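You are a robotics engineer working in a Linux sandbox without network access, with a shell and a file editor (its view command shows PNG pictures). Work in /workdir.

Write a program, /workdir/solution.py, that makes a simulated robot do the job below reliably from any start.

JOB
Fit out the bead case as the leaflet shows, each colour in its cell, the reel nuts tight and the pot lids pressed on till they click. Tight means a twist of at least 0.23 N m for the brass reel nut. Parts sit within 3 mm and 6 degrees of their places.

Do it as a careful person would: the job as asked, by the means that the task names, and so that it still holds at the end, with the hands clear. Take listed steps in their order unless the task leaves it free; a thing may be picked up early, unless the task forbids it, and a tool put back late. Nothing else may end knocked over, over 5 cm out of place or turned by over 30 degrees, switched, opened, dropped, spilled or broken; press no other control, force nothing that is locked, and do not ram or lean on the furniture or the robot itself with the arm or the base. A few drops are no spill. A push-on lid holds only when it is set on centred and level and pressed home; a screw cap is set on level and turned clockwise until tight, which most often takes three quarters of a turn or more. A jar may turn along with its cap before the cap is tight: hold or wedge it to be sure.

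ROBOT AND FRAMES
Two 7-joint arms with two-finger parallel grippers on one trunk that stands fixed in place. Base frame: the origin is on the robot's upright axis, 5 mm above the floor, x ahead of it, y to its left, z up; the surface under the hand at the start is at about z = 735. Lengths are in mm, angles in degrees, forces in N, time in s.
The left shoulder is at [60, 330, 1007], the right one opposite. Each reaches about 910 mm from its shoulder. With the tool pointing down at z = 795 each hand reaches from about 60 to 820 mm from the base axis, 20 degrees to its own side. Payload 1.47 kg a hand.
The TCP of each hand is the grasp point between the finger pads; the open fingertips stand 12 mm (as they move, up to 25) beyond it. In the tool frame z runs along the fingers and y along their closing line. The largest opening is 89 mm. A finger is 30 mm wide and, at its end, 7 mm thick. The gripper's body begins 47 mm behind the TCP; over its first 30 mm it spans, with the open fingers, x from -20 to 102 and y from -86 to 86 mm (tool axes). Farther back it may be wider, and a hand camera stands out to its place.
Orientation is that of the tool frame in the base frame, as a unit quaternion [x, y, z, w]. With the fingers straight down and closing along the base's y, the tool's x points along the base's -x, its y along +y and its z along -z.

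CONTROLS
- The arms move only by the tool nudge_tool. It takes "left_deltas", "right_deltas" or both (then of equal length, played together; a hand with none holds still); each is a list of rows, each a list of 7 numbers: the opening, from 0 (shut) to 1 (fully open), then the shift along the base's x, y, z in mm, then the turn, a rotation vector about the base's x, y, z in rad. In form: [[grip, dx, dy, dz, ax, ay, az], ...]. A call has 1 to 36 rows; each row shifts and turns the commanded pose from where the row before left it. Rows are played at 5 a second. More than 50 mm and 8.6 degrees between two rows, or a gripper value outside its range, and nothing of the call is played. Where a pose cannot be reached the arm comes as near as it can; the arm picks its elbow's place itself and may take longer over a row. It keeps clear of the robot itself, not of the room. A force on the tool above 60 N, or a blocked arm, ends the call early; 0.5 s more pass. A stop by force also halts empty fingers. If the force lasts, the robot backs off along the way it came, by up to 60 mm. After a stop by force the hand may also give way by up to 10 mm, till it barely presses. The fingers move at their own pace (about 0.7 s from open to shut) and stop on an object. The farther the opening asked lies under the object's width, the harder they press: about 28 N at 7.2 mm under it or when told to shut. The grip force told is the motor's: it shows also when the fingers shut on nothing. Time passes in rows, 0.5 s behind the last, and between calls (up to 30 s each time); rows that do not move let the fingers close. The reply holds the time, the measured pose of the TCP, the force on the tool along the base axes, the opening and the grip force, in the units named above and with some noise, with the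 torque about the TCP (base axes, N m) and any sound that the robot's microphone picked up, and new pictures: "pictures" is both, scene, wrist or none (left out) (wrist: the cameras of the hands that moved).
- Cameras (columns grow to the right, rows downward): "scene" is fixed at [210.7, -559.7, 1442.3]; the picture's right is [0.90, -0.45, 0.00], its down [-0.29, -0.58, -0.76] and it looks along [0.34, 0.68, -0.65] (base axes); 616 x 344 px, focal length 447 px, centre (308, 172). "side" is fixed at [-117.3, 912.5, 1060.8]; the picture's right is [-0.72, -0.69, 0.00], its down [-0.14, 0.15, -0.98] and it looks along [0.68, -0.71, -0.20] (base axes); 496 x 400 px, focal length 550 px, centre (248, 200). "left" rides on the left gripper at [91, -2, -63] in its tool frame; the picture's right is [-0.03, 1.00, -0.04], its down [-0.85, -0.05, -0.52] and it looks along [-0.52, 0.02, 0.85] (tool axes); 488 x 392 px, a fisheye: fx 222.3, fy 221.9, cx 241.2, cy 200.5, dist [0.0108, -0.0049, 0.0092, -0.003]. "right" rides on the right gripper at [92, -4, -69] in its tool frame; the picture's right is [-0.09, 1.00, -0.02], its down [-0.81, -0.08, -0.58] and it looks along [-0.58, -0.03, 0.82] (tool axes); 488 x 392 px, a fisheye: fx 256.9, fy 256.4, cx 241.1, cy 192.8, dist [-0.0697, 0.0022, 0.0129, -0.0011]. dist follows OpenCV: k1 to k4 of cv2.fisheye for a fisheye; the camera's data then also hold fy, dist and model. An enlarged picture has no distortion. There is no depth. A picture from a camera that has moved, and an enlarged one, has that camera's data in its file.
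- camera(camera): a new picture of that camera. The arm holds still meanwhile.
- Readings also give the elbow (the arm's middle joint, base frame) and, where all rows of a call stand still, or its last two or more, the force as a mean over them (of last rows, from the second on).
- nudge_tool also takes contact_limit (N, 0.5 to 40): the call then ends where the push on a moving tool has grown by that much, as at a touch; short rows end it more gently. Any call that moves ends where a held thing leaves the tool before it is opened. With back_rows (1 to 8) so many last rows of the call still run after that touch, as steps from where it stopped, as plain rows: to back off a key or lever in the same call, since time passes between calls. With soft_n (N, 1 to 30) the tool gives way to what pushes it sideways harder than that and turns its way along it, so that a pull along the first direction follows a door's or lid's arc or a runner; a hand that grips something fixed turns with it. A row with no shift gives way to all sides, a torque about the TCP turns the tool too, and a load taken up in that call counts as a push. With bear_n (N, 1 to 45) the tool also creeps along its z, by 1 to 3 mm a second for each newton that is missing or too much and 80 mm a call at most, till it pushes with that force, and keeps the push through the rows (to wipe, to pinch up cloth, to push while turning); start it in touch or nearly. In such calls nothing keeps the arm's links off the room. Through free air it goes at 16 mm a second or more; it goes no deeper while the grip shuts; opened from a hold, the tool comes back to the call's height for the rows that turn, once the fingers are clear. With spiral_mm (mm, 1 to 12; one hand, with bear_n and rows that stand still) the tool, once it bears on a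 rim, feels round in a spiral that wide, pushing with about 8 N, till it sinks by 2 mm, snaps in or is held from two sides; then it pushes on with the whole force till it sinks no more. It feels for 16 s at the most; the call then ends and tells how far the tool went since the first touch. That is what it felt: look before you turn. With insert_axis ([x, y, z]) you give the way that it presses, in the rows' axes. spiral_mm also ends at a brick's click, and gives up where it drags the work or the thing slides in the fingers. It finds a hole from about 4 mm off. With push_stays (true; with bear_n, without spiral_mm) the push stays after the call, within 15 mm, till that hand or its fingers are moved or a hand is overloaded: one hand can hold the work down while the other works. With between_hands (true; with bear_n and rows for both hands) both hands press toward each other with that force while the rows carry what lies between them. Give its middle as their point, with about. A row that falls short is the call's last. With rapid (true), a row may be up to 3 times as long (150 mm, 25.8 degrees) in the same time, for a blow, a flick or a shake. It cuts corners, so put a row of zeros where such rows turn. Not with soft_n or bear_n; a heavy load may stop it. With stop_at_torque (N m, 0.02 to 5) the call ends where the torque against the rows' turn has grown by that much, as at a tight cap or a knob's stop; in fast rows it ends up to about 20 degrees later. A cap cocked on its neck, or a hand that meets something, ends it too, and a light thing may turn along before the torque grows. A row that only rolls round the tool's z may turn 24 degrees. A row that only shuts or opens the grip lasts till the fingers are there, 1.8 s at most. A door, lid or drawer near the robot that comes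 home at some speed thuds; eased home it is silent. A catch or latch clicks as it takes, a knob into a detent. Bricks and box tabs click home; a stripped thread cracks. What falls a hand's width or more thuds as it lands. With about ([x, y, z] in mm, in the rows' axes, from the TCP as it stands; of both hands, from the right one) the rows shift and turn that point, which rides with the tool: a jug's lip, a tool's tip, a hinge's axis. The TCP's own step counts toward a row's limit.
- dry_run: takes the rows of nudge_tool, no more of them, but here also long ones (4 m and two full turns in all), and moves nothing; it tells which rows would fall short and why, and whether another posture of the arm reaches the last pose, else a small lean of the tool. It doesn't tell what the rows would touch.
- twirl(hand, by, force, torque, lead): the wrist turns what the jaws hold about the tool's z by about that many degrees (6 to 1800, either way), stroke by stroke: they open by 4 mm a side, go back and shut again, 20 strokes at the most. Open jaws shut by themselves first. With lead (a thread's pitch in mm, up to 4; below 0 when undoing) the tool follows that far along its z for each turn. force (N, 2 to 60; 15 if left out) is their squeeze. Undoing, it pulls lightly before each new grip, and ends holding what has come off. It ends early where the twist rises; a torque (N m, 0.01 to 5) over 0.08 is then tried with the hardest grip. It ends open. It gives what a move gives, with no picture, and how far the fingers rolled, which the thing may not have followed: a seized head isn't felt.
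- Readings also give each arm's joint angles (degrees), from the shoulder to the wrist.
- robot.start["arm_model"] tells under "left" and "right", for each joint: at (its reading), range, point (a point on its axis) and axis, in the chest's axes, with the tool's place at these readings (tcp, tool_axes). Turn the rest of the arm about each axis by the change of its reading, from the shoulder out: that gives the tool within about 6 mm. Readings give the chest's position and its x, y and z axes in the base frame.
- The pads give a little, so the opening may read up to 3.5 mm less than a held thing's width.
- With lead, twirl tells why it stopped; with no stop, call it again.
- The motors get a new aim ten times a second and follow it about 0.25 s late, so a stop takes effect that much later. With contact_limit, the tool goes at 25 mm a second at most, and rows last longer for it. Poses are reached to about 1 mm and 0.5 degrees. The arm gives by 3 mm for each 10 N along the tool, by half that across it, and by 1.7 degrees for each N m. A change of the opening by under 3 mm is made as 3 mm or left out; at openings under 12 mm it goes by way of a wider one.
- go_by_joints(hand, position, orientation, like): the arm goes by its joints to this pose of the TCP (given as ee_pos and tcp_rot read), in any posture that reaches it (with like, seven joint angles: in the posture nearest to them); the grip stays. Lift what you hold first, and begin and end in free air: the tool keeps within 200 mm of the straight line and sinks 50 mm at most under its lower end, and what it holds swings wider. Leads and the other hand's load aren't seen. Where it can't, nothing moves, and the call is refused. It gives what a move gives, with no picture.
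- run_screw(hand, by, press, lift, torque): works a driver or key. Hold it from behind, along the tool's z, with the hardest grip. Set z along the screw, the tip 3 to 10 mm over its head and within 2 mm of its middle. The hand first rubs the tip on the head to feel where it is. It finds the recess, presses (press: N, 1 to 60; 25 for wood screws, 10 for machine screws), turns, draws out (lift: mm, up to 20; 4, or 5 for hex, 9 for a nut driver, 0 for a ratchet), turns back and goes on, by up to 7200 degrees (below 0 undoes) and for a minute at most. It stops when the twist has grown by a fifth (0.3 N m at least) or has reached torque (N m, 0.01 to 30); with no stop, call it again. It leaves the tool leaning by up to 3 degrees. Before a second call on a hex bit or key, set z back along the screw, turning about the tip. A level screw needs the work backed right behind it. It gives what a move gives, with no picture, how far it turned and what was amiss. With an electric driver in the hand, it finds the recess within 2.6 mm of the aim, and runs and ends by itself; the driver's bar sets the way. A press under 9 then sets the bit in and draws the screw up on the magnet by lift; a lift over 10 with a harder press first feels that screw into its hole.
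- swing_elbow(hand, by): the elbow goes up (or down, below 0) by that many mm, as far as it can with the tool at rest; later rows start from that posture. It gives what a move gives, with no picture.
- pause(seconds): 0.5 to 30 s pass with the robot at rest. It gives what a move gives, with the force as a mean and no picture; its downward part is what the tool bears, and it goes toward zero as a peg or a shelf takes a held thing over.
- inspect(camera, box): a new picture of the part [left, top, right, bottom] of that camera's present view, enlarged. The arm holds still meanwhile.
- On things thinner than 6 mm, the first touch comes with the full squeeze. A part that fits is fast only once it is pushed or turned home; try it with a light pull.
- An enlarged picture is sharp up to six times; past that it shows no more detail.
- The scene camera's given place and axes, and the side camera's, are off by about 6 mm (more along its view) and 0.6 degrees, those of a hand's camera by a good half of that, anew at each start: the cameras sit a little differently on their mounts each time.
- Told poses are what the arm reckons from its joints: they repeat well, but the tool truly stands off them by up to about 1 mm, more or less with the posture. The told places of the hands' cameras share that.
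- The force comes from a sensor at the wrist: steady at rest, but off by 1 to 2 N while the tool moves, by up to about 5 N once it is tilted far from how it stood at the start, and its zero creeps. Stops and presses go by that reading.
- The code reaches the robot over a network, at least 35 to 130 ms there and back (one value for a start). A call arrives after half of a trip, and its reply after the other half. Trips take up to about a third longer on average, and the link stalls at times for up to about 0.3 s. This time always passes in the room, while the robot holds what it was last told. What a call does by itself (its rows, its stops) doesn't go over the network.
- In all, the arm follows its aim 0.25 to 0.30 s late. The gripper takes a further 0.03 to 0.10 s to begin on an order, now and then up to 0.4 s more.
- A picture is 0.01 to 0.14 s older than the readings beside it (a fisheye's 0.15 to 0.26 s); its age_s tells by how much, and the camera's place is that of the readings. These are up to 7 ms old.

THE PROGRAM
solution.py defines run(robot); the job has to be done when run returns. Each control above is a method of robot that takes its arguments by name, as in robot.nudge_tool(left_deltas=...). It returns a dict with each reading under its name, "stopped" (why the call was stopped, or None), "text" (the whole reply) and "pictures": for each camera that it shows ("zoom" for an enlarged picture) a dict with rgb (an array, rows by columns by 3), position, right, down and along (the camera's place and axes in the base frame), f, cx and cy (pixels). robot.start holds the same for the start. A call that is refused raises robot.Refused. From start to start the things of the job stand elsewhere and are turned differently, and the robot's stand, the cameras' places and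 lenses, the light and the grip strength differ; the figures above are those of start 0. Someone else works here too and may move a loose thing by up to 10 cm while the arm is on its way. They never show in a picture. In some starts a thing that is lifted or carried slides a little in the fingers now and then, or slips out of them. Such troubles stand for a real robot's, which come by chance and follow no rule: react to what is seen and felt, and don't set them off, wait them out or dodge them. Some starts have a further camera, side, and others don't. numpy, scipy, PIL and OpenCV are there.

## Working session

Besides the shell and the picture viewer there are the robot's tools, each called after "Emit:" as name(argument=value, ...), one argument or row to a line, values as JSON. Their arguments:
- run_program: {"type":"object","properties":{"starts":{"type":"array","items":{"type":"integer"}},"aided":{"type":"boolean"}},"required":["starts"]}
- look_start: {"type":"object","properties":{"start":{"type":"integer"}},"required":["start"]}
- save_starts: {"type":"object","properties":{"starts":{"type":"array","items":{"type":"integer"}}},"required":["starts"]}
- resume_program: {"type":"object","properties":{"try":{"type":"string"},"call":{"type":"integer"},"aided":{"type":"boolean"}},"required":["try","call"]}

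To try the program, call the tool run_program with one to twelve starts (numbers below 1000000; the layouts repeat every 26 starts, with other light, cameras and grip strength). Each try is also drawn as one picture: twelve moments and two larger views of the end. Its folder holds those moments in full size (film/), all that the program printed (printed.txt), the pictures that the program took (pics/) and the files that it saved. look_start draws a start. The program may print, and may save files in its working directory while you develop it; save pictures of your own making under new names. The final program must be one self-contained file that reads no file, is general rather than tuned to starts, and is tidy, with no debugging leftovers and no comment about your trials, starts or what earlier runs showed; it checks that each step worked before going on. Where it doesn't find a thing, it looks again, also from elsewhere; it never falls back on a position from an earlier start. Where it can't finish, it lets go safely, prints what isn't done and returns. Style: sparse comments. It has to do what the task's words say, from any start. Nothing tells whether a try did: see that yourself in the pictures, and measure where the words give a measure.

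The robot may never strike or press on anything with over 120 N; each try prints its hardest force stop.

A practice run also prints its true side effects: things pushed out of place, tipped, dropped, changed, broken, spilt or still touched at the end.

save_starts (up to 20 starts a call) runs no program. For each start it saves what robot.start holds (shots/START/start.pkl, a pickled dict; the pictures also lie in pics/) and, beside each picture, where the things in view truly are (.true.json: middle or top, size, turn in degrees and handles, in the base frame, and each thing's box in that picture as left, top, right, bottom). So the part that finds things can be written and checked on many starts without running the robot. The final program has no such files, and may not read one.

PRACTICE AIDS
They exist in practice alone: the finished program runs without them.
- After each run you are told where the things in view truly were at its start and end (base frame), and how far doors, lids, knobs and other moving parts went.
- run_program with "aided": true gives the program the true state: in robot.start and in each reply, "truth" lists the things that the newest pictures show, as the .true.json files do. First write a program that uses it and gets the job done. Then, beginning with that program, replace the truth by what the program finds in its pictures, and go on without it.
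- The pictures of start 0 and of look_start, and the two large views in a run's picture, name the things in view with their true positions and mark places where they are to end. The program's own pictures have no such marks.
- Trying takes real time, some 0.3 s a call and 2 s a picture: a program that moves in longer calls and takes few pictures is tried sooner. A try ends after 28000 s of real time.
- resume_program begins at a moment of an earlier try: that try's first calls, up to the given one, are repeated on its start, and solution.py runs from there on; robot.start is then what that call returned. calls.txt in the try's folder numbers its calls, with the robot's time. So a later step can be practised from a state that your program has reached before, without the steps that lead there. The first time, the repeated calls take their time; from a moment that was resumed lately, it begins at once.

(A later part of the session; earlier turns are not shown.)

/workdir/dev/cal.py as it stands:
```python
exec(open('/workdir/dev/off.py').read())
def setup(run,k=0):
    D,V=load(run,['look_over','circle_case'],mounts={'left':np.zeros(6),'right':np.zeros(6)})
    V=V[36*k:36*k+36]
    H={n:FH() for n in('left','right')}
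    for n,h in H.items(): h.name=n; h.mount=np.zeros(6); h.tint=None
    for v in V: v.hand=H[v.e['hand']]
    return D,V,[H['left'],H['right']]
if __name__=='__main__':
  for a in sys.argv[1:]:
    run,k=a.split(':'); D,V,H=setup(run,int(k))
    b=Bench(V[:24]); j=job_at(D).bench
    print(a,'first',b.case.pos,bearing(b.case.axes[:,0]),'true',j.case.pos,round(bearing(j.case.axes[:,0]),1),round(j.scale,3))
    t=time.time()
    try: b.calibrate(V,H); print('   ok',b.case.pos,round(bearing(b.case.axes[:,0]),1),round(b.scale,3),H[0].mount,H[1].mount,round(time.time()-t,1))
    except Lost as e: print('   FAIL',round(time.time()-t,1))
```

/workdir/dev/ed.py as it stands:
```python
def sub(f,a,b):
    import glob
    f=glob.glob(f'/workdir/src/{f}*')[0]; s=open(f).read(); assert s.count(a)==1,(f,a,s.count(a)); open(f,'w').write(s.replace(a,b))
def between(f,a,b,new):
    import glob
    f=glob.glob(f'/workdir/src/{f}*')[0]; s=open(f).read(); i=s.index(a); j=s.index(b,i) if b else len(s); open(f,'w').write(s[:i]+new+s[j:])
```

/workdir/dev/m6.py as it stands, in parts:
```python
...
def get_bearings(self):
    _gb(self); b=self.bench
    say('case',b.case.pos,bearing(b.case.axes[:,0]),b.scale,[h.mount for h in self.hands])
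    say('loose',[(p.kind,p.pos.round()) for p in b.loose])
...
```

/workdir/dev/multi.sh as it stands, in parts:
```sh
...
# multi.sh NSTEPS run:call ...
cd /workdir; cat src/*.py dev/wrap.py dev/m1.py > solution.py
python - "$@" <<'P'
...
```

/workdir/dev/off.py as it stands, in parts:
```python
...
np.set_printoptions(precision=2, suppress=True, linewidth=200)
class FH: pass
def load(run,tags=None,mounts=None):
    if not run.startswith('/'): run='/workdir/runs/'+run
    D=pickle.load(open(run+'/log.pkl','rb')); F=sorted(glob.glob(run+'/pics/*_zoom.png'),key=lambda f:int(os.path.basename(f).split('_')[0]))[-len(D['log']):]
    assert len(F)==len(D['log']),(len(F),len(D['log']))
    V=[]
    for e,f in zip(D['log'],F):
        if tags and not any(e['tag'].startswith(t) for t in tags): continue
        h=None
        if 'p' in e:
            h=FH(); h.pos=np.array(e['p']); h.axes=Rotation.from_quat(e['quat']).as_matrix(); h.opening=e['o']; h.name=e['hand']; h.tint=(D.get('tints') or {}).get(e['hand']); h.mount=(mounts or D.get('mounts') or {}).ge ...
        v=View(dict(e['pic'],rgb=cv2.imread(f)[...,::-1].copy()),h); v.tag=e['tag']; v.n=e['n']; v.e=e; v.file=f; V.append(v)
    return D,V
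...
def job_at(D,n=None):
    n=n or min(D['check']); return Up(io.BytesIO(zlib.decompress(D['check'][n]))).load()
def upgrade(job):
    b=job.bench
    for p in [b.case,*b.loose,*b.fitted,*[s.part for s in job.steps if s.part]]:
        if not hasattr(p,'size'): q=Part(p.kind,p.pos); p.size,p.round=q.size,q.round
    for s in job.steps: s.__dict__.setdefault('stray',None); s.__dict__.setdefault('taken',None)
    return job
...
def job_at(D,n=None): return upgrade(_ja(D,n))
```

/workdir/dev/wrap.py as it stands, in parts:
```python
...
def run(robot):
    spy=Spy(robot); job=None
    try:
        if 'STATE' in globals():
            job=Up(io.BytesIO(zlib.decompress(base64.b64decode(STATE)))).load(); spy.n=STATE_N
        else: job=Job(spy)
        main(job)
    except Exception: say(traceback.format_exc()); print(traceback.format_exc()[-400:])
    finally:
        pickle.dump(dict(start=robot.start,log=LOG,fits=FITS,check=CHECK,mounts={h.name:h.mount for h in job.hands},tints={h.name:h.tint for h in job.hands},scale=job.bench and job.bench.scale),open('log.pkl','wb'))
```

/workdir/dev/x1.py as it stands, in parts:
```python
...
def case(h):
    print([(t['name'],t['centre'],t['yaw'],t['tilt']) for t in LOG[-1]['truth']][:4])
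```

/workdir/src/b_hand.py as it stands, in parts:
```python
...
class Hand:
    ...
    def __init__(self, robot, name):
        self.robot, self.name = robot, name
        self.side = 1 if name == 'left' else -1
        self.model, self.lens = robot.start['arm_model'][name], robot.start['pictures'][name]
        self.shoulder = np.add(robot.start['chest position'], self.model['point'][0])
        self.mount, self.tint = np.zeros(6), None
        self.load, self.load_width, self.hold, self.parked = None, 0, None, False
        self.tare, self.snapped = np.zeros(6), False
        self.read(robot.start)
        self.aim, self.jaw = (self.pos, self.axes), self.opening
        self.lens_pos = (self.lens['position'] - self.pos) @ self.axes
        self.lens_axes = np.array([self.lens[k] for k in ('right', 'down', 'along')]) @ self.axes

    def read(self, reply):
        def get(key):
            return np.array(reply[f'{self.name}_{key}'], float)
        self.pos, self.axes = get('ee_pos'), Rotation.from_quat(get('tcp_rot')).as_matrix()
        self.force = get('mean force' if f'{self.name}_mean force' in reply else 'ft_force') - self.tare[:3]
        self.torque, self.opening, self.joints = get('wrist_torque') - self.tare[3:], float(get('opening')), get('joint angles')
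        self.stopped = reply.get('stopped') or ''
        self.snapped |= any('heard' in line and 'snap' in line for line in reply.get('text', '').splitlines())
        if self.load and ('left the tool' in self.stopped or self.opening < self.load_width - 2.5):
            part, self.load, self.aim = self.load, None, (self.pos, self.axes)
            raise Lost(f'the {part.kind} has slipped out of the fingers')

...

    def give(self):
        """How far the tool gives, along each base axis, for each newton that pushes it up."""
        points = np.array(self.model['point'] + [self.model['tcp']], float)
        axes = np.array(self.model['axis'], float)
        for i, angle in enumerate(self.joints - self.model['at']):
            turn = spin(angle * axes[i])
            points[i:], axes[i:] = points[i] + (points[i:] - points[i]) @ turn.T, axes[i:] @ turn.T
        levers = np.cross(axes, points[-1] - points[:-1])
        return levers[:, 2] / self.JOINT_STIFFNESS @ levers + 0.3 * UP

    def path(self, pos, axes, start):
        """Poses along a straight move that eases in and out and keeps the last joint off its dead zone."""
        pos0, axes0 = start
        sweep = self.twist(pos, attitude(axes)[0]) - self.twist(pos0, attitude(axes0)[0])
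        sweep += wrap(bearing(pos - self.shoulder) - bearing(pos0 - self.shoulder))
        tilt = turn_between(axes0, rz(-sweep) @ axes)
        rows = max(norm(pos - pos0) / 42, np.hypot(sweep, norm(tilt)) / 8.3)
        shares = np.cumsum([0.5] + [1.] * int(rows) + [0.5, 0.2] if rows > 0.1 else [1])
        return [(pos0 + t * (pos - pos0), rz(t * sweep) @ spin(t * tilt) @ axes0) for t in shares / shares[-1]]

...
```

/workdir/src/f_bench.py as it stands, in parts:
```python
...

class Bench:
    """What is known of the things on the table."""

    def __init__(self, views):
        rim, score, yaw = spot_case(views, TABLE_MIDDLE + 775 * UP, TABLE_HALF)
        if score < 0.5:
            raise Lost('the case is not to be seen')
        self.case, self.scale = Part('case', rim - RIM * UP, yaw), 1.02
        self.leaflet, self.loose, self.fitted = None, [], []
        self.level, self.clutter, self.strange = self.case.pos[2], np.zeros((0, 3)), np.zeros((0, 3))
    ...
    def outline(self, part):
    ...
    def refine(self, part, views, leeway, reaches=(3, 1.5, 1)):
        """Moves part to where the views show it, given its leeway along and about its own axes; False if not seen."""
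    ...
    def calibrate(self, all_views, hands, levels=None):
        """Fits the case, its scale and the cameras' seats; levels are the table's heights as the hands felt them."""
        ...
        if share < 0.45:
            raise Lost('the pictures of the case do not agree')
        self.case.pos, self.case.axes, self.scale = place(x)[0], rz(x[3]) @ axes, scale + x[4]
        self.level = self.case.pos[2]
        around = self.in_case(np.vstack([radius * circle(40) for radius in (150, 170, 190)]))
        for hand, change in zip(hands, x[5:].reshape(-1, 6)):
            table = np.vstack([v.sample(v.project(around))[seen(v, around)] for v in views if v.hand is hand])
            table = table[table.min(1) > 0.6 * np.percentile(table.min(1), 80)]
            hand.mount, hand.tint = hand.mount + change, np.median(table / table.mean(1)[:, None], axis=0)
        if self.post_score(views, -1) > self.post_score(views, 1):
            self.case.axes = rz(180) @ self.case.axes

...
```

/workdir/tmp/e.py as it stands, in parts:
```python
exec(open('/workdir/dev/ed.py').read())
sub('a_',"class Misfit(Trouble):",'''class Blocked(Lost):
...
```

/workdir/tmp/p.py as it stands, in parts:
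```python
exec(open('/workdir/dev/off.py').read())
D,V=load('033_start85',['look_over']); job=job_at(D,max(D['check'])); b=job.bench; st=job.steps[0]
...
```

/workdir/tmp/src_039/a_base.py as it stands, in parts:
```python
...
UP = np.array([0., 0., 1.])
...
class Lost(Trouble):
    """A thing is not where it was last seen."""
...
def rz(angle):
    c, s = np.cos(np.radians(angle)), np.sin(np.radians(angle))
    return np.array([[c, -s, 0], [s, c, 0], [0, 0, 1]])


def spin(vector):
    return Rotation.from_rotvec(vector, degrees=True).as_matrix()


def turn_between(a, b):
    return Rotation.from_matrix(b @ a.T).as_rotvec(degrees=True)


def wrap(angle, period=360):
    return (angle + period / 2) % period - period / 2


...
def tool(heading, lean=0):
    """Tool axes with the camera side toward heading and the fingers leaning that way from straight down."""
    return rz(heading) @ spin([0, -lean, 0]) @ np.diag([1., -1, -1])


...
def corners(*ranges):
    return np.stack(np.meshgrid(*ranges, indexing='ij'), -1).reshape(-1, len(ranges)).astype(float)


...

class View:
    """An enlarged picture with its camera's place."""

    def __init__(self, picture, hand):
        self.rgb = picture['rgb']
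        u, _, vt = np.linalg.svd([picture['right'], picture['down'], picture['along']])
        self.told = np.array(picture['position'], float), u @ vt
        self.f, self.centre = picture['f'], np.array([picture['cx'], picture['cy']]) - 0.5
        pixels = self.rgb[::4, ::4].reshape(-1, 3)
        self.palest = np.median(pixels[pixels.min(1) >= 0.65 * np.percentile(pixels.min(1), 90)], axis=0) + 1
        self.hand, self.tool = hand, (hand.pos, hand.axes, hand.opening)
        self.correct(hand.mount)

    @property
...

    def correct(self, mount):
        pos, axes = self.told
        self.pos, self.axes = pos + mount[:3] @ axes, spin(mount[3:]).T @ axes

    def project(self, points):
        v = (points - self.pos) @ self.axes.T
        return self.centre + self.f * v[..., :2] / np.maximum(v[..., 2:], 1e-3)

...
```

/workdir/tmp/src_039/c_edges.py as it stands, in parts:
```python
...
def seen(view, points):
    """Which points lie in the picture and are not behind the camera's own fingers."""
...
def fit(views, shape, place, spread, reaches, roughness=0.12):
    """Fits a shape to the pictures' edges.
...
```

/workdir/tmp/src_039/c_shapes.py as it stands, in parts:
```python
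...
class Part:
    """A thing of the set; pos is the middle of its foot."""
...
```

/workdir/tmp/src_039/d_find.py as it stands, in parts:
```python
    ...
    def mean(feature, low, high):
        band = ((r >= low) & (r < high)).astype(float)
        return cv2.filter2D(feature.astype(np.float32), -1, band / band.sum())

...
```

View /workdir/tmp/a.png

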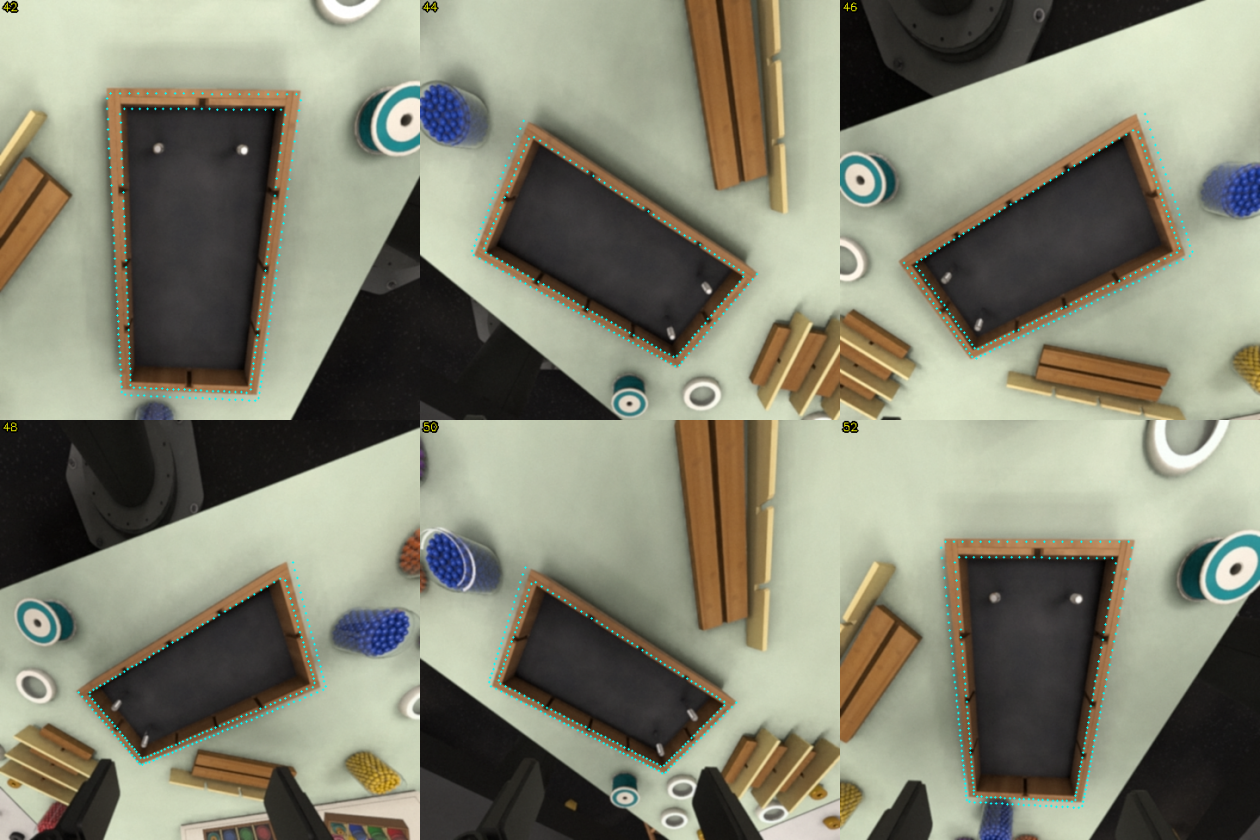

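```bash
cd /workdir && cat > tmp/c3.py <<'E'
exec(open('/workdir/dev/cal.py').read().split("if __name__")[0])
for run in sys.argv[1:]:
    D,V,H=setup(run,0); j=job_at(D).bench
    pos,axes,scale=j.case.pos,j.case.axes,j.scale
    out=[run]
    for h in H:
        views=[v for v in V if v.hand is h and seen(v,j.outline(j.case)).mean()>0.3]
        m0=D['mounts'][h.name]
        def place(x):
            for v in views: v.correct(x[5:])
            return pos+x[:3],rz(x[3])@axes*(scale+x[4])
        x,s=max((fit(views,case_edges,place,[10,10,10,3,.05,3,3,4,.5,.5,.5],r) for r in ((16,12,10,8,6,5,4,3,2,1,1),(8,6,5,4,3,2,1,1))),key=lambda r:r[1])
        out+=[h.name[0],round(s,2),x[:4].round(1),round(x[4],3),x[5:].round(1)]
    print(*out)
E
python tmp/c3.py $(ls -d runs/039_start* runs/033_start* | sed 's/runs\///') | sed -E 's/ +/ /g'
```

```text
033_start78 l 0.76 [-0.2 0.8 -0.2 0.1] -0.0 [-0.3 -0.5 9.1 0.2 0.3 0.2] r 0.77 [ 0.1 -0.2 -0.5 -0. ] 0.0 [ 1.7 0.7 6. 0.1 -0.3 -0.5]
033_start79 l 0.7 [ 0.2 -0.1 -0.7 0. ] 0.001 [-4.1 -1.1 8.1 -0.2 0. 0.5] r 0.75 [-0.9 0.5 0.5 0. ] -0.001 [-1.7 0.4 -6.6 0.3 -0.2 0.3]
033_start81 l 0.74 [ 0.3 -0. -0.2 -0. ] 0.001 [-3.3 1.7 1.4 0. -0.2 0.2] r 0.78 [-0.2 -0.1 -0.9 0. ] 0.001 [ 4.1 2.4 -1.4 -0.2 -0.1 -0.3]
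033_start83 l 0.67 [0. 0.3 0.9 0.1] -0.0 [-0.5 -3.1 8.4 -0.4 -0.1 0.3] r 0.7 [ 0. -0.6 -0.2 -0. ] 0.0 [ 2.7 0.5 5.7 0.1 -0.2 0. ]
033_start85 l 0.62 [ 0.1 0.1 -0.2 0. ] -0.0 [-1.5 -0.7 1.3 0.5 0. 0.1] r 0.64 [ 0. -0.1 -0.8 -0. ] -0.0 [-0. 3.7 3.6 0.3 -0. -0.1]
033_start87 l 0.79 [-0.2 -0.1 -0.3 -0. ] -0.0 [-3.3 -0.2 3.9 -0.1 -0.1 -0.3] r 0.73 [ 0.3 0.2 -0.8 0. ] 0.001 [-3.1 -0.4 3. 0. 0.3 -0.1]
033_start88 l 0.77 [-0.1 0.1 -0.5 -0. ] 0.0 [ 1.5 -4.2 0.4 0.2 -0.2 -0. ] r 0.71 [ 0.1 -0.1 -0.7 -0. ] -0.0 [ 0.3 -2.1 -0.8 0.2 -0.1 -0.3]
033_start89 l 0.69 [-0. 0.3 -1.2 0. ] -0.001 [ 0. 0. 2. -0. 0.1 0.2] r 0.77 [ 0.1 -0.2 0.6 -0.1] 0.002 [-1. -1.2 -4.6 -0.3 0.3 -0. ]
039_start12 l 0.61 [-0.6 -0.9 -6.4 -0.3] -0.002 [-4.4 1.1 3. 0.1 0.1 0.1] r 0.73 [ 0.1 -0.1 -3.2 0. ] -0.001 [-1.6 0.4 7.2 0.2 -0.5 -0.4]
039_start13 l 0.75 [-0.1 -0.9 -0.5 -0.1] 0.002 [ 0.1 -2.3 9.2 0.2 -0.6 -0.1] r 0.72 [ 0.3 0.7 -0.7 0.1] 0.002 [-0.6 -2.1 -4.8 0.3 0.4 -0.6]
039_start14 l 0.75 [ 0. 0. -0.9 0. ] -0.0 [-2.9 -1.9 0.5 -0.2 -0.2 0. ] r 0.75 [ 0.1 -0. -0.5 -0. ] 0.001 [-5.7 2.9 1.2 -0.4 0.2 -0.1]
039_start15 l 0.76 [ 0. -0. -1.4 0. ] 0.0 [3. 2.1 9.4 0. 0.1 0.1] r 0.49 [-0.7 -3.8 -8. 0.3] 0.003 [-0.8 -2.6 -0.5 -0.4 0. 0.4]
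039_start16 l 0.69 [-0.2 0.1 0.3 0. ] -0.001 [-1.3 0.9 3.8 -0.4 -0.3 -0.2] r 0.61 [ 0.8 -0.8 0.2 -0.1] 0.001 [-3.4 2.5 4.2 -0.2 0.1 -0.1]
039_start17 l 0.39 [-1.4 -2.2 -5. -0.4] 0.004 [-1.1 5.8 6.9 0.8 -0. 0.3] r 0.77 [-0.2 -0.1 0.2 0. ] -0.0 [-1.7 1.8 3.2 -0. 0. 0.1]
039_start18 l 0.78 [-0.4 0.1 -0.9 -0. ] 0.0 [-2.8 1.3 6.4 -0.1 -0.2 -0.1] r 0.71 [ 0.7 -0.2 0.6 -0.1] 0.0 [ 2.3 1.3 -7.2 0.3 0.3 0.3]
039_start19 l 0.72 [ 0.2 0.2 -0.2 0. ] -0.0 [-1.6 -0.4 4.3 0.5 -0.2 0.1] r 0.68 [-0.1 -0.3 -0.2 -0. ] -0.001 [-1.4 0.3 11.7 -0.1 0.1 0.3]
039_start20 l 0.76 [-0. -0.2 -0.4 -0.1] 0.001 [-0.4 -0.4 2.3 0. -0.2 0. ] r 0.72 [-0.1 0.3 -0.7 0.1] -0.0 [-1.4 0.5 1. -0.2 0.1 -0.2]
039_start21 l 0.66 [ 0.3 -0.5 0.8 0. ] 0.0 [ 1. -4.4 3.9 -0.2 0. -0.1] r 0.74 [-0.1 0.1 -0.5 0. ] 0.0 [ 2.2 -1.4 1.8 -0.2 0.1 0. ]
039_start22 l 0.84 [-0. 0. -6.1 0. ] 0.0 [ 1.8 -0.8 10.5 -0.1 -0.1 0. ] r 0.75 [ 0.5 1. -3.9 0.1] -0.002 [-1.3 -2.9 -3.3 -0.3 0.3 -0.1]
039_start23 l 0.63 [-0.7 0. 0.9 0. ] -0.002 [ 1.6 -0.5 1.3 0.2 -0.4 -0.3] r 0.7 [ 0.7 -0.1 -1.6 0. ] 0.003 [ 1.2 2.5 -5.8 0.3 -0.2 0.1]
```

```bash
cd /workdir && cat > tmp/c4.py <<'E'
exec(open('/workdir/dev/cal.py').read().split("if __name__")[0])
for run,k in (('039_start15',1),('039_start17',0)):
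    D,V,H=setup(run,0); j=job_at(D).bench
    pos,axes,scale=j.case.pos,j.case.axes,j.scale
    h=H[k]
    views=[v for v in V if v.hand is h and seen(v,j.outline(j.case)).mean()>0.3]
    for al in (-16,-8,0,8,16):
        def place(x):
            for v in views: v.correct(x[5:]+[0,0,al,0,0,0])
            return pos+x[:3],rz(x[3])@axes*(scale+x[4])
        x,s=fit(views,case_edges,place,[10,10,10,3,.05,3,3,4,.5,.5,.5],(16,12,10,8,6,5,4,3,2,1,1))
        print(run,al,round(s,2),x[:4].round(1),round(x[4],3),(x[5:]+[0,0,al,0,0,0]).round(1))
E
python tmp/c4.py | sed -E 's/ +/ /g'; grep -n "def feel" -A9 src/b_hand.py; grep -n "def calibrate" -A26 src/f_bench.py
```

```text
039_start15 -16 0.45 [-0.7 -3.6 -5.7 0.2] 0.002 [-0.4 -0.8 -1.7 -0.2 -0.1 0.4]
039_start15 -8 0.45 [-0.7 -3.6 -6.7 0.3] 0.002 [-0.5 -1.5 -1.2 -0.3 -0.1 0.4]
039_start15 0 0.49 [-0.7 -3.8 -8. 0.3] 0.003 [-0.8 -2.6 -0.5 -0.4 0. 0.4]
039_start15 8 0.45 [-0.6 -3.5 -5.7 0.2] 0.001 [-0.2 -0.8 -1.4 -0.2 -0.1 0.4]
039_start15 16 0.45 [-0.6 -3.5 -6.2 0.3] 0.001 [ 0. -0.9 -1.2 -0.2 -0.1 0.4]
039_start17 -16 0.3 [ 1.2 0.2 6.2 -0.3] -0.04 [-7.3 18.2 7.9 2.3 1.2 0.4]
039_start17 -8 0.28 [-0. 1.6 10.7 -0.8] -0.039 [-0.3 21.4 2.9 2.4 0.4 0.2]
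039_start17 0 0.31 [-1.6 2.1 19.2 0.5] -0.039 [ 1.9 23.4 -3.5 2.2 0.2 -0. ]
039_start17 8 0.79 [0.1 0.1 0.1 0. ] 0.0 [ 2.4 3.8 12.8 -0.2 -0.2 -0. ]
039_start17 16 0.78 [0.1 0.1 0. 0. ] 0.0 [ 2.3 3.7 12.9 -0.2 -0.2 -0. ]
116:    def feel(self, pos, pace=2, limit=2.5):
117-        """Creeps to pos; False if it met something, that is, if it was stopped twice at one spot."""
118-        stops = [np.full(3, np.inf)]
119-        while not self.shift(pos - self.aim[0], pace, contact_limit=limit):
120-            stops.append(self.pos)
121-            if norm(stops[-1] - stops[-2]) < 1 or len(stops) > 5:
122-                return False
123-        return True
124-
125-    def ease(self, pos, axes):
58:    def calibrate(self, all_views, hands, levels=None):
59-        """Fits the case, its scale and the cameras' seats; levels are the table's heights as the hands felt them."""
60-        views = [view for view in all_views if seen(view, self.outline(self.case)).mean() > 0.3]
61-        pos, axes, scale = self.case.pos, self.case.axes, self.scale
62-        if levels:
63-            pos[2] = np.mean(levels)
64-
65-        def place(x):
66-            for view in all_views:
67-                k = hands.index(view.hand)
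68-                view.correct(view.hand.mount + x[5:].reshape(-1, 6)[k])
69-                view.pos[2] += pos[2] - levels[k] if levels else 0
70-            return pos + x[:3], rz(x[3]) @ axes * (scale + x[4])
71-
72-        def fitted(first):
73-            x, share = fit(views, case_edges, lambda x: place(first + x),
74-                           [10, 10, 1e-3 if levels else 10, 3, 0.05] + [3, 3, 4, 0.5, 0.5, 0.5] * 2,
75-                           (4, 3, 2, 1, 1) if levels else (20, 16, 12, 10, 8, 6, 5, 4, 3, 2, 1))
76-            return first + x, share
77-        firsts = [[0] * 5] if levels else corners([0], [0], [-8, 8], [0], [-0.03, 0.02, 0.07])
78-        x, share = max((fitted(np.r_[first, [0] * 12]) for first in firsts), key=lambda result: result[1])
79-        if share < 0.45:
80-            raise Lost('the pictures of the case do not agree')
81-        self.case.pos, self.case.axes, self.scale = place(x)[0], rz(x[3]) @ axes, scale + x[4]
82-        self.level = self.case.pos[2]
83-        around = self.in_case(np.vstack([radius * circle(40) for radius in (150, 170, 190)]))
84-        for hand, change in zip(hands, x[5:].reshape(-1, 6)):
```

```bash
cd /workdir && cat > tmp/c5.py <<'E'
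exec(open('/workdir/dev/cal.py').read().split("if __name__")[0])
D,V,H=setup('039_start15',0); j=job_at(D).bench
pos,axes,scale=j.case.pos,j.case.axes,j.scale
for v in V:
    if v.hand is H[1] and seen(v,j.outline(j.case)).mean()>0.7:
        def place(x):
            v.correct(x); return pos,axes*scale
        x,s=fit([v],case_edges,place,[10,10,10,2,2,2],(12,10,8,6,5,4,3,2,1,1)); place(x)
        print(v.n,round(s,2),'cam',x.round(1),'world d',(v.pos-v.told[0]).round(1),turn_between(v.told[1].T,v.axes.T).round(2),'q',np.round(v.e['q']),v.e['pic'].get('age_s'))
E
python tmp/c5.py | sed -E 's/ +/ /g'; head -12 runs/039_start15/trace.txt | cut -c1-330; grep -c . runs/039_start15/calls.txt; head -5 runs/039_start15/calls.txt | cut -c1-250
```

```text
27 0.91 cam [-1.4 1.2 -5.8 -0.1 -0.6 0.4] world d [-0.1 1.2 6. ] [ 0.47 0.14 -0.54] q [-19. -56. 16. 140. 16. 78. -8.] 0.172
30 0.87 cam [-1.9 2.5 -5. -0.1 -0.6 0.4] world d [-1.5 1.6 5.4] [ 0.49 0.12 -0.53] q [-18. -50. 41. 127. 26. 78. 14.] 0.159
42 0.71 cam [-1.4 2.7 -5.3 -0.6 -0.1 0.6] world d [1.1 0.2 6.1] [ 0.63 0.24 -0.56] q [-92. -32. 109. 85. 30. 84. 101.] 0.172
44 0.94 cam [ 1.6 1.5 -7.3 0.1 -0.8 0.3] world d [ 2.8 -0.3 7.1] [ 0.49 0.3 -0.66] q [-104. -22. 130. 86. 17. 80. -11.] 0.173
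46 0.84 cam [-2.1 1.1 -6.7 -0.1 0.5 1. ] world d [-2.7 -0.8 6.6] [ 0.79 -0.5 -0.69] q [-117. -18. 147. 87. 10. 78. -126.] 0.17
48 0.94 cam [-1.2 2.1 -6.3 -0.2 0.4 1.1] world d [-1.3 -0.4 6.6] [ 0.77 -0.54 -0.8 ] q [-117. -22. 149. 100. 13. 62. -128.] 0.161
50 0.96 cam [ 1. 1.3 -7.4 0.2 -0.8 0.5] world d [2.6 0.3 7.1] [ 0.45 0.19 -0.78] q [-100. -28. 128. 100. 24. 64. -16.] 0.176
52 0.83 cam [-1.4 3. -5.2 -0.7 -0.3 0.6] world d [1. 0.4 6. ] [ 0.73 0.15 -0.63] q [-88. -41. 108. 98. 41. 72. 94.] 0.186
  #1 t4 L park<park<get_bearings [ 329.4  559.8 1030. ] [40.1  0. ] F [ 0.4 -0.1 -0.4] T 0.0 o 88.9 q [-38  -1   0   0]
  #2 t10 R go<park<park [ 330.6 -561.3 1068.9] [-40.1   0.3] F [0.1 0.1 0. ] T 0.0 o 88.9 q [  9 -37 -19  18]
  #3 t12 R park<park<get_bearings [ 330.5 -560.  1029.7] [-40.   0.] F [0.2 0.3 0. ] T 0.01 o 88.9 q [-38  -1   0   0]
  #4 t15 L go<travel<look_over_table [ 340.6  480.  1100.4] [-0.1 16.3] F [-0.1  0.2  0.1] T 0.0 o 88.9 q [-24  -6   3 -30]
  #7 t17 L go<travel<look_over_table [ 340.7  289.5 1100. ] [-0.1 15.7] F [-0.2  0.  -0.1] T 0.0 o 88.9 q [-18  16  15  -8]
  #10 t20 L go<travel<look_over_table [ 340.5  100.3 1099.7] [-0.1 15.7] F [-0.1 -0.2 -0.2] T 0.01 o 88.9 q [-17  40  25  14]
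  #13 t22 L go<travel<look_over_table [ 560.4  100.2 1100.4] [ 0.  27.9] F [-0.3 -0.1 -0.3] T 0.0 o 88.9 q [-52  71  11  17]
  #16 t25 L go<travel<look_over_table [ 560.3  289.8 1100. ] [ 0.  27.9] F [-0.3 -0.1 -0.2] T 0.01 o 88.9 q [-43  41  19  -9]
  #19 t27 L go<travel<look_over_table [ 560.1  480.4 1100.1] [ 0.  27.9] F [-0.2  0.1 -0.2] T 0.0 o 88.9 q [-46  23  19 -31]
  #22 t29 L park<park<travel [ 329.5  559.8 1030. ] [40.2 -0. ] F [ 0.2  0.  -0.3] T 0.0 o 88.9 q [-39  -1   0   0]
  #23 t32 R go<travel<look_over_table [ 339.7 -480.2 1101. ] [-0.  15.9] F [-0.1 -0.1  0.1] T -0.01 o 88.9 q [-24  -6   3 -30]
  #26 t34 R go<travel<look_over_table [ 339.1 -290.  1099.4] [-0.1 16.1] F [-0.2 -0.1  0.1] T -0.01 o 88.9 q [-19  16  15  -8]
351
1 3.5 s go_by_joints
2 10.3 s nudge_tool
3 12.1 s go_by_joints
4 14.7 s nudge_tool
5 14.7 s inspect
```

```bash
cd /workdir && cat > tmp/c6.py <<'E'
exec(open('/workdir/dev/cal.py').read().split("if __name__")[0])
def frames(model,q,chest):
    points=np.array(model['point']+[model['tcp']],float); axes=np.array(model['axis'],float)
    for i,a in enumerate(np.array(q)-model['at']):
        t=spin(a*axes[i]); points[i:],axes[i:]=points[i]+(points[i:]-points[i])@t.T,axes[i:]@t.T
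    return points[:-1]+chest,axes
for run in sys.argv[1:]:
    D,V,H=setup(run,0); j=job_at(D).bench
    pos,axes,scale=j.case.pos,j.case.axes,j.scale
    views=[v for v in V if seen(v,j.outline(j.case)).mean()>0.3]
    for v in views: v.fr=frames(D['start']['arm_model'][v.hand.name],v.e['q'],D['start']['chest position'])
    M=np.array([D['mounts'][h.name] for h in H])*[0,0,1,0,0,0]
    for mode in ('none','tilt','joint'):
        def place(x):
            for v in views:
                k=H.index(v.hand); y=x[5:].reshape(2,-1)[k]; v.correct(M[k]+y[:6]); e=y[6:]
                if mode=='tilt': v.pos=v.pos+[e[0],e[1],0]; v.axes=v.axes@spin([e[2],e[3],0]).T
                if mode=='joint':
                    P,A=v.fr; v.pos=v.pos+np.radians(e)@np.cross(A,v.pos-P)[:6]; v.axes=v.axes@spin(e@A[:6]).T
            return pos+x[:3],rz(x[3])@axes*(scale+x[4])
        x,s=fit(views,case_edges,place,[10,10,10,3,.05]+([3,3,4,.5,.5,.5]+{'none':[],'tilt':[1,1,.2,.2],'joint':[.2]*6}[mode])*2,(8,6,5,4,3,2,1,1))
        y=x[5:].reshape(2,-1); y[:,:6]+=M
        print(run[-2:],mode,round(s,2),'dz',x[2].round(1),'L',y[0].round(1),'R',y[1].round(1))
E
python tmp/c6.py 039_start15 039_start13 039_start16 039_start23 033_start79 039_start21 | sed -E 's/ +/ /g; s/-0\. /0 /g; s/\. / /g'
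```

```text
15 none 0.52 dz -2.7 L [ 3 1.1 10.5 0 0.1 0.1] R [-2.2 1.1 -2.9 -0.2 -0.1 1.1]
15 tilt 0.62 dz -2.3 L [ 2.6 1.6 10.1 0 0.2 0.1 -0.9 -0.7 0.1 0.1] R [-0.4 2.1 -4 0 -0.2 0.6 0.9 0.7 0.4 0.3]
15 joint 0.77 dz -1.4 L [ 3 2.3 9.7 0.1 0.1 0 0 0 0 0 0 0 ] R [-0.8 0.2 -1.9 -0.1 0 0.5 0.1 0.2 -0.3 -0.1 0.4 0.1]
13 none 0.63 dz -0.1 L [ 0.4 -2.3 8.8 0.2 -0.7 -0.1] R [ 0 -2.1 -4.2 0.3 0.3 -0.5]
13 tilt 0.7 dz 0.3 L [-0.3 -2.3 8.6 0.1 -0.5 -0.1 0.2 0.7 0.1 -0.1] R [-0.9 -1.3 -5.4 0.3 0.4 -0.5 -0.2 -0.7 0.1 -0.1]
13 joint 0.76 dz -0.1 L [-0.2 -2.7 9.4 0.1 -0.5 -0.2 0.1 -0.1 -0.2 0.1 -0.1 0 ] R [-1 -1.8 -5.5 0.2 0.5 -0.5 0.1 -0.1 0 0 0 0 ]
16 none 0.5 dz -0.7 L [-1.1 0.6 4.3 -0.4 -0.3 -0.2] R [-2.7 2.5 4.4 0.1 0 0 ]
16 tilt 0.66 dz -0.2 L [-1 0.6 4 -0.4 -0.3 -0.2 0.1 -0.5 0 0 ] R [-3.2 2.7 4.6 -0.1 0.1 -0.1 -0.1 0.5 -0.1 0.1]
16 joint 0.61 dz -0.4 L [-1.3 0.8 4 -0.4 -0.3 -0.1 0 0 0 0.1 0.1 -0.1] R [-3.6 2.5 5.5 0 0.1 0 0 0 0 0 0.1 0.1]
23 none 0.61 dz -0.2 L [ 1.3 -0.2 1.7 0.3 -0.4 -0.2] R [ 1.5 3.3 -6.2 0.3 -0.3 0.1]
23 tilt 0.7 dz 0.1 L [ 0.7 -1.2 1.5 0.1 -0.2 -0.2 0.2 0.1 0.2 -0.1] R [ 0.8 4.2 -6.1 0.5 -0.1 0.1 -0.2 -0.1 0.2 0 ]
23 joint 0.76 dz 0.2 L [ 0.7 -1.2 1.8 0.2 -0.2 -0.3 0.1 0 0 0 -0.1 -0.1] R [ 0.2 3.9 -7.1 0.4 0 0.1 0 0.1 -0.1 -0.1 0 0.1]
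79 none 0.65 dz -0.5 L [-4.1 -1 8.2 -0.2 0 0.5] R [-2.8 0.7 -7.3 0.4 0 0.4]
79 tilt 0.71 dz -0.4 L [-4.3 -0.9 8.1 -0.1 0.1 0.5 -0.7 0.1 0 0 ] R [-1.6 0.1 -6.4 0.3 -0.2 0.3 0.7 -0.1 0 0.1]
79 joint 0.72 dz -0.3 L [-4.2 -0.2 8.2 -0.1 0.1 0.4 0.1 0 0 0.1 -0.1 0 ] R [-1.9 0.3 -6.5 0.3 -0.1 0.3 0 -0.1 0 0 0 0.1]
21 none 0.65 dz 0.3 L [ 1.4 -4.8 4.2 -0.2 0 -0.1] R [ 2.1 -0.9 1.3 -0.2 0.1 0.1]
21 tilt 0.7 dz 0.3 L [ 0.7 -4.5 4.3 -0.1 0.1 -0.1 0 0 0.1 0.1] R [ 2.2 -1 1.1 -0.2 0.1 0 0 0 0 0 ]
21 joint 0.74 dz -0.6 L [ 1.3 -3.9 4.4 -0.1 0 -0.2 0.1 0.1 -0.1 0 -0.1 0 ] R [ 2.4 -1.4 2 -0.2 0 0 0.1 0 0 0 -0.1 0 ]
```

```bash
cd /workdir && python - <<'E'
s=open('tmp/c6.py').read()
s=s.replace("for mode in ('none','tilt','joint'):","for mode in ('rot','rots','joint'):")
s=s.replace("                if mode=='joint':","""                if mode[:3]=='rot':
                    R=spin(e[:6]@v.fr[1][:6]); t=v.tool[0]; v.pos=t+R@(v.pos-t)+(np.r_[e[6:],0] if mode=='rots' else 0); v.axes=v.axes@R.T
                if mode=='joint':""")
s=s.replace("'joint':[.2]*6}","'joint':[.2]*6,'rot':[.2]*6,'rots':[.2]*6+[.7,.7]}")
s+="""    for k,h in enumerate(H):
        e=y[k,6:]; out=[]
        for l in D['log']:
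            if l['hand']==h.name:
                P,A=frames(D['start']['arm_model'][h.name],l['q'],D['start']['chest position']); out.append(np.r_[np.radians(e)@np.cross(A,l['p']-P)[:6],e@A[:6]])
        print('     ',h.name,np.mean(out,0),np.std(out,0))
"""
open('tmp/c7.py','w').write(s)
E
python tmp/c7.py 039_start15 039_start13 039_start16 039_start23 | sed -E 's/ +/ /g; s/-0\. /0 /g; s/\. / /g'
```

```text
15 rot 0.71 dz -1.7 L [ 2.9 1.8 10 0 0.1 0 0 0 0 0 0 0.1] R [-3.3 0.8 -4.4 -0.2 0.5 0 -0.4 0.2 -0.4 -0.1 0.6 0 ]
15 rots 0.71 dz -2.1 L [ 2.8 1.6 10.7 0.1 0.2 0 0.1 0 0 -0.1 -0.1 0.2 -0.2 -0.8] R [-2.6 1.6 -3.2 -0.1 0.4 0.1 -0.3 0.1 -0.4 -0.2 0.5 0.2 0.2 0.8]
15 joint 0.77 dz -1.4 L [ 3 2.3 9.7 0.1 0.1 0 0 0 0 0 0 0 ] R [-0.8 0.2 -1.9 -0.1 0 0.5 0.1 0.2 -0.3 -0.1 0.4 0.1]
 left [-0.16 0.05 -0.19 0.01 0.04 -0.02] [0.02 0.09 0.08 0.02 0.01 0.01]
 right [ 0.22 0.33 0.27 0.56 0.08 -0.16] [0.49 0.84 1.53 0.21 0.2 0.13]
13 rot 0.74 dz -0.3 L [-0.4 -2.9 9.3 0.1 -0.4 -0.2 0.2 -0.1 -0.2 0 -0.2 0.1] R [-0.5 -2.2 -5 0.2 0.4 -0.5 0.1 -0.1 0 0 0 0 ]
13 rots 0.75 dz -0.3 L [-0.2 -2.7 9.1 0.1 -0.5 -0.1 0.1 -0.1 -0.2 0 -0.1 0 0.4 0.4] R [-0.7 -1.7 -5 0.3 0.4 -0.5 0 0 -0.1 0.1 0 -0.1 -0.4 -0.4]
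13 joint 0.76 dz -0.1 L [-0.2 -2.7 9.4 0.1 -0.5 -0.2 0.1 -0.1 -0.2 0.1 -0.1 0 ] R [-1 -1.8 -5.5 0.2 0.5 -0.5 0.1 -0.1 0 0 0 0 ]
 left [-0.1 0.82 -0.09 0.14 -0.06 -0.01] [0.24 0.25 0.29 0.07 0.04 0.05]
 right [ 0.01 0.27 0.36 -0.01 -0.07 0.03] [0.09 0.13 0.28 0.02 0.02 0.01]
16 rot 0.58 dz 0.7 L [-0.8 1.1 3.1 -0.4 -0.5 0.1 0.1 -0.1 -0.2 0 0.2 0 ] R [-3.9 3.2 3.9 -0.1 0.3 -0.4 -0.5 0 0 0 0.2 0.1]
16 rots 0.58 dz 0.2 L [-0.8 0.9 3.6 -0.4 -0.5 0.1 0.1 -0.1 -0.2 0 0.2 0 0.3 -0.4] R [-3.9 2.9 4.3 -0.1 0.2 -0.2 -0.3 0 0 0 0.1 0.1 -0.3 0.4]
16 joint 0.61 dz -0.4 L [-1.3 0.8 4 -0.4 -0.3 -0.1 0 0 0 0.1 0.1 -0.1] R [-3.6 2.5 5.5 0 0.1 0 0 0 0 0 0.1 0.1]
 left [-0.14 0.01 -0.66 -0.06 0.05 0.04] [0.21 0.14 0.09 0.01 0.03 0.02]
 right [-0.76 0.8 -0.15 0.03 0.09 0.06] [0.34 0.17 0.27 0.03 0.02 0.02]
23 rot 0.75 dz 0.4 L [ 0.5 -0.7 1.4 0.2 -0.2 -0.3 0 0 0 0 -0.2 -0.1] R [ 0.4 3.6 -6.5 0.4 0 0.4 0.4 0 -0.1 -0.2 0.1 0.1]
23 rots 0.75 dz 0.3 L [ 0.6 -0.7 1.6 0.2 -0.2 -0.3 0 0 0 0 -0.2 -0.1 0.1 -0.1] R [ 0.5 3.5 -6.3 0.4 -0.1 0.4 0.4 0 -0.1 -0.2 0.1 0.1 -0.1 0.1]
23 joint 0.76 dz 0.2 L [ 0.7 -1.2 1.8 0.2 -0.2 -0.3 0.1 0 0 0 -0.1 -0.1] R [ 0.2 3.9 -7.1 0.4 0 0.1 0 0.1 -0.1 -0.1 0 0.1]
 left [ 0.38 -0.41 0.48 0.11 -0.15 -0.12] [0.17 0.38 0.06 0.07 0.05 0.04]
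 right [ 0.27 -0.17 0.13 0.06 0.02 -0.05] [0.13 0.28 0.54 0.07 0.04 0.05]
```

```bash
cd /workdir && python - <<'E'
exec(open('/workdir/dev/ed.py').read())
sub('a_','''class View:
''','''def truly(pos, axes, linkage, offsets):
    """Where a pose that the arm reckons truly is, given the offsets of its joints' readings."""
    points, hinges = linkage[:, :len(offsets)]
    return pos + np.radians(offsets) @ np.cross(hinges, pos - points), spin(offsets @ hinges) @ axes


class View:
''')
sub('a_','''        self.hand, self.tool = hand, (hand.pos, hand.axes, hand.opening)
        self.correct(hand.mount)
''','''        self.hand, self.tool, self.linkage = hand, (hand.pos, hand.axes, hand.opening), hand.linkage()
        self.correct(hand.mount, hand.offsets)
''')
between('a_','    def correct(self','    def project(','''    def correct(self, mount, offsets):
        pos, axes = truly(*self.told, self.linkage, offsets)
        self.pos, self.axes = pos + axes @ mount[:3], (axes @ spin(mount[3:])).T

''')
sub('a_',"self.told = np.array(picture['position'], float), u @ vt","self.told = np.array(picture['position'], float), (u @ vt).T")
sub('b_',"self.mount, self.tint = np.zeros(6), None","self.mount, self.offsets, self.tint = np.zeros(6), np.zeros(6), None")
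sub('b_','''        self.pos, self.axes = get('ee_pos'), Rotation.from_quat(get('tcp_rot')).as_matrix()
''','')
sub('b_','''        self.stopped = reply''','''        self.pos, self.axes = truly(get('ee_pos'), Rotation.from_quat(get('tcp_rot')).as_matrix(), self.linkage(), self.offsets)
        self.stopped = reply''')
between('b_','    def give(self','    def path(','''    def linkage(self):
        """A point on each joint's axis, and that axis, as the arm now stands."""
        points, axes = np.array([self.model['point'], self.model['axis']], float)
        for i, angle in enumerate(self.joints - self.model['at']):
            turn = spin(angle * axes[i])
            points[i:], axes[i:] = points[i] + (points[i:] - points[i]) @ turn.T, axes[i:] @ turn.T
        return np.array([points - points[0] + self.shoulder, axes])

    def give(self):
        """How far the tool gives, along each base axis, for each newton that pushes it up."""
        points, axes = self.linkage()
        levers = np.cross(axes, self.pos - points)
        return levers[:, 2] / self.JOINT_STIFFNESS @ levers + 0.3 * UP

''')
between('f_','    def calibrate(self','        around = self.in_case','''    def calibrate(self, all_views, hands, levels=None):
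        """Fits the case, its scale, the cameras' seats and the joints' offsets; levels are the table's heights as felt."""
        views = [view for view in all_views if seen(view, self.outline(self.case)).mean() > 0.3]
        pos, axes, scale = self.case.pos, self.case.axes, self.scale
        likely = [likely_offsets([view for view in all_views if view.hand is hand]) for hand in hands]
        free = 1e-3 if levels else 1
        if levels:
            pos[2] = np.mean(levels)

        def errors(x):
            return [(hand.mount + change[:6], hand.offsets + change[6:] @ ways)
                    for hand, change, ways in zip(hands, x[5:].reshape(2, -1), likely)]

        def place(x, views=views):
            known = errors(x)
            for view in views:
                k = hands.index(view.hand)
                view.correct(*known[k])
                view.pos[2] += pos[2] - levels[k] if levels else 0
            return pos + x[:3], rz(x[3]) @ axes * (scale + x[4])

        def fitted(case, seats):
            first = np.r_[case, np.outer(seats, np.eye(12)[2]).ravel()]
            x, share = fit(views, case_edges, lambda x: place(first + x),
                           [10, 10, 10 * free, 3, 0.05] + ([3, 3, 5, 0.5, 0.5, 0.5] + [free] * 6) * 2,
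                           (4, 3, 2, 1, 1) if levels else (20, 16, 12, 10, 8, 6, 5, 4, 3, 2, 1))
            return share, list(first + x)
        if levels:
            share, x = fitted([0] * 5, [0, 0])
        else:
            best = max(fitted(case, [0, 0]) for case in corners([0], [0], [-8, 8], [0], [-0.03, 0.02, 0.07]))
            share, x = max(best, *(fitted(best[1][:5], seats) for seats in corners([-8, 8], [-8, 8])))
        self.share = share
        if share < 0.45:
            raise Lost('the pictures of the case do not agree')
        x = np.array(x)
        self.case.pos, self.case.axes, self.scale = place(x, all_views)[0], rz(x[3]) @ axes, scale + x[4]
        self.level = self.case.pos[2]
''')
sub('f_',"for hand, change in zip(hands, x[5:].reshape(-1, 6)):","for hand, (hand.mount, hand.offsets) in zip(hands, errors(x)):")
sub('f_',"hand.mount, hand.tint = hand.mount + change, np.median","hand.tint = np.median")
sub('f_','''class Bench:
''','''def likely_offsets(views):
    """Rows of joint offsets, each as large as is likely: small, and such that the tool stays within a millimetre."""
    levers = np.hstack([np.radians(np.cross(view.linkage[1], view.tool[0] - view.linkage[0])[:6]) for view in views])
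    return np.linalg.inv(np.linalg.cholesky(np.eye(6) / 0.2 ** 2 + levers @ levers.T / len(views) / 0.8 ** 2))


class Bench:
''')
# dev support
s=open('dev/off.py').read()
s=s.replace("class FH: pass","class FH:\n    linkage=Hand.linkage")
s=s.replace("h.mount=(mounts or D.get('mounts') or {}).get(e['hand'],np.zeros(6))","h.mount=(mounts or D.get('mounts') or {}).get(e['hand'],np.zeros(6)); h.offsets=(not mounts and D.get('offsets') or {}).get(e['hand'],np.zeros(6)); h.model=D['start']['arm_model'][h.name]; h.joints=np.array(e['q']); h.shoulder=np.add(D['start']['chest position'],h.model['point'][0])")
s=s.replace("    for s in job.steps:","    for h in job.hands: h.__dict__.setdefault('offsets',np.zeros(6))\n    for s in job.steps:")
open('dev/off.py','w').write(s)
s=open('dev/wrap.py').read()
s=s.replace("tints={h.name","offsets={h.name:h.offsets for h in job.hands},tints={h.name").replace("[h.mount for h in self.hands])","[np.r_[h.mount,h.offsets] for h in self.hands])")
s=s.replace("spy.n=STATE_N\n","spy.n=STATE_N\n            for h in job.hands: h.__dict__.setdefault('offsets',np.zeros(6))\n")
open('dev/wrap.py','w').write(s)
E
cat > dev/cal.py <<'E'
exec(open('/workdir/dev/off.py').read())
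def setup(run,k=0):
    D,V=load(run,['look_over','circle_case','line_up'],mounts={'left':np.zeros(6),'right':np.zeros(6)})
    H={n:FH() for n in('left','right')}
    for n,h in H.items(): h.name=n; h.mount=np.zeros(6); h.offsets=np.zeros(6); h.tint=None
    for v in V: v.hand=H[v.e['hand']]
    return D,[v for v in V if v.tag!='line_up'][36*k:36*k+36],[H['left'],H['right']],{v.n:v for v in V}
def held(D,b,A,mounts):
    out={'left':[],'right':[]}
    for f in D['fits']:
        if f['who'].startswith('see_load') and f['kind'] in ('long divider','short divider','lid','reel'):
            v=A[f['views'][0]]; v.correct(mounts[v.hand.name],np.zeros(6)); p=Part(f['kind'],f['p0']); p.axes=f['a0']
            if b.refine(p,[v],[5,3,0.1,0,0,0],(8,4,2,1)): out[v.hand.name].append((p.pos-v.tool[0])@v.tool[1][:,1])
    return np.array([np.median(o) if o else np.nan for o in out.values()])
if __name__=='__main__':
  for a in sys.argv[1:]:
    run,k=a.split(':'); D,V,H,A=setup(run,int(k))
    b=Bench(V[:24]); j=job_at(D).bench; t=time.time()
    try: b.calibrate(V,H); print(a,round(b.share,2),b.case.pos-j.case.pos,round(b.scale,3),'maxoff',*[abs(h.offsets).max().round(2) for h in H],'held old',held(D,b,A,D['mounts']),'new',held(D,b,A,{h.name:h.mount for h in H}),round(time.time()-t),flush=True)
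    except Lost as e: print(a,'FAIL',round(time.time()-t,1))
E
L=$(ls -d runs/039_start* | sed 's/runs\///; s/$/:0/'); export OMP_NUM_THREADS=1; (python dev/cal.py $(echo $L | cut -d' ' -f1-6) > tmp/o1 2>&1 & python dev/cal.py $(echo $L | cut -d' ' -f7-12) > tmp/o2 2>&1; wait); cat tmp/o1 tmp/o2 | sed -E 's/ +/ /g'
```

```text
039_start12:0 0.7 [ 0.48 -0.58 -3.34] 1.106 maxoff 0.16 0.09 held old [ 0.91 -0.16] new [ nan 0.01] 33
039_start13:0 0.76 [ 0.28 0.66 -0.09] 0.984 maxoff 0.18 0.05 held old [0.13 0.45] new [-0.19 -0.15] 31
039_start14:0 0.75 [ 0.2 -0.08 -0.54] 1.063 maxoff 0.07 0.04 held old [0.02 0.1 ] new [-0.21 0.06] 33
039_start15:0 0.77 [-0.23 0.29 -1.47] 1.043 maxoff 0.04 0.45 held old [nan 3.2] new [ nan 0.49] 34
039_start16:0 0.68 [-0.23 0. -0.01] 1.054 maxoff 0.06 0.06 held old [0.16 0.86] new [-0.09 -0.13] 35
039_start17:0 0.78 [-0.07 -0.21 0.2 ] 1.024 maxoff 0.05 0.04 held old [-0.29 0.36] new [-0.3 0.28] 33
039_start18:0 0.76 [-0.28 -0.24 -1.08] 1.079 maxoff 0.09 0.06 held old [-0.03 0.06] new [-0.2 0.39] 39
039_start19:0 0.7 [-0.52 -0.18 -0.11] 1.071 maxoff 0.07 0.09 held old [-0.43 nan] new [-0.36 nan] 29
039_start20:0 0.75 [ 0.01 0.15 -0.18] 0.983 maxoff 0.04 0.06 held old [ 0.12 -0.02] new [0.15 0.05] 34
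039_start21:0 0.74 [-0.28 0.12 -0.56] 1.087 maxoff 0.15 0.07 held old [ 0.07 -0.3 ] new [ 0.1 -0.09] 34
039_start22:0 0.85 [ 0.29 -0.06 -6.27] 1.031 maxoff 0.07 0.14 held old [0.59 nan] new [0.66 nan] 31
039_start23:0 0.77 [ 0.43 -0.43 0.12] 1.051 maxoff 0.14 0.12 held old [0.19 0.79] new [-0.02 -0.01] 36
```

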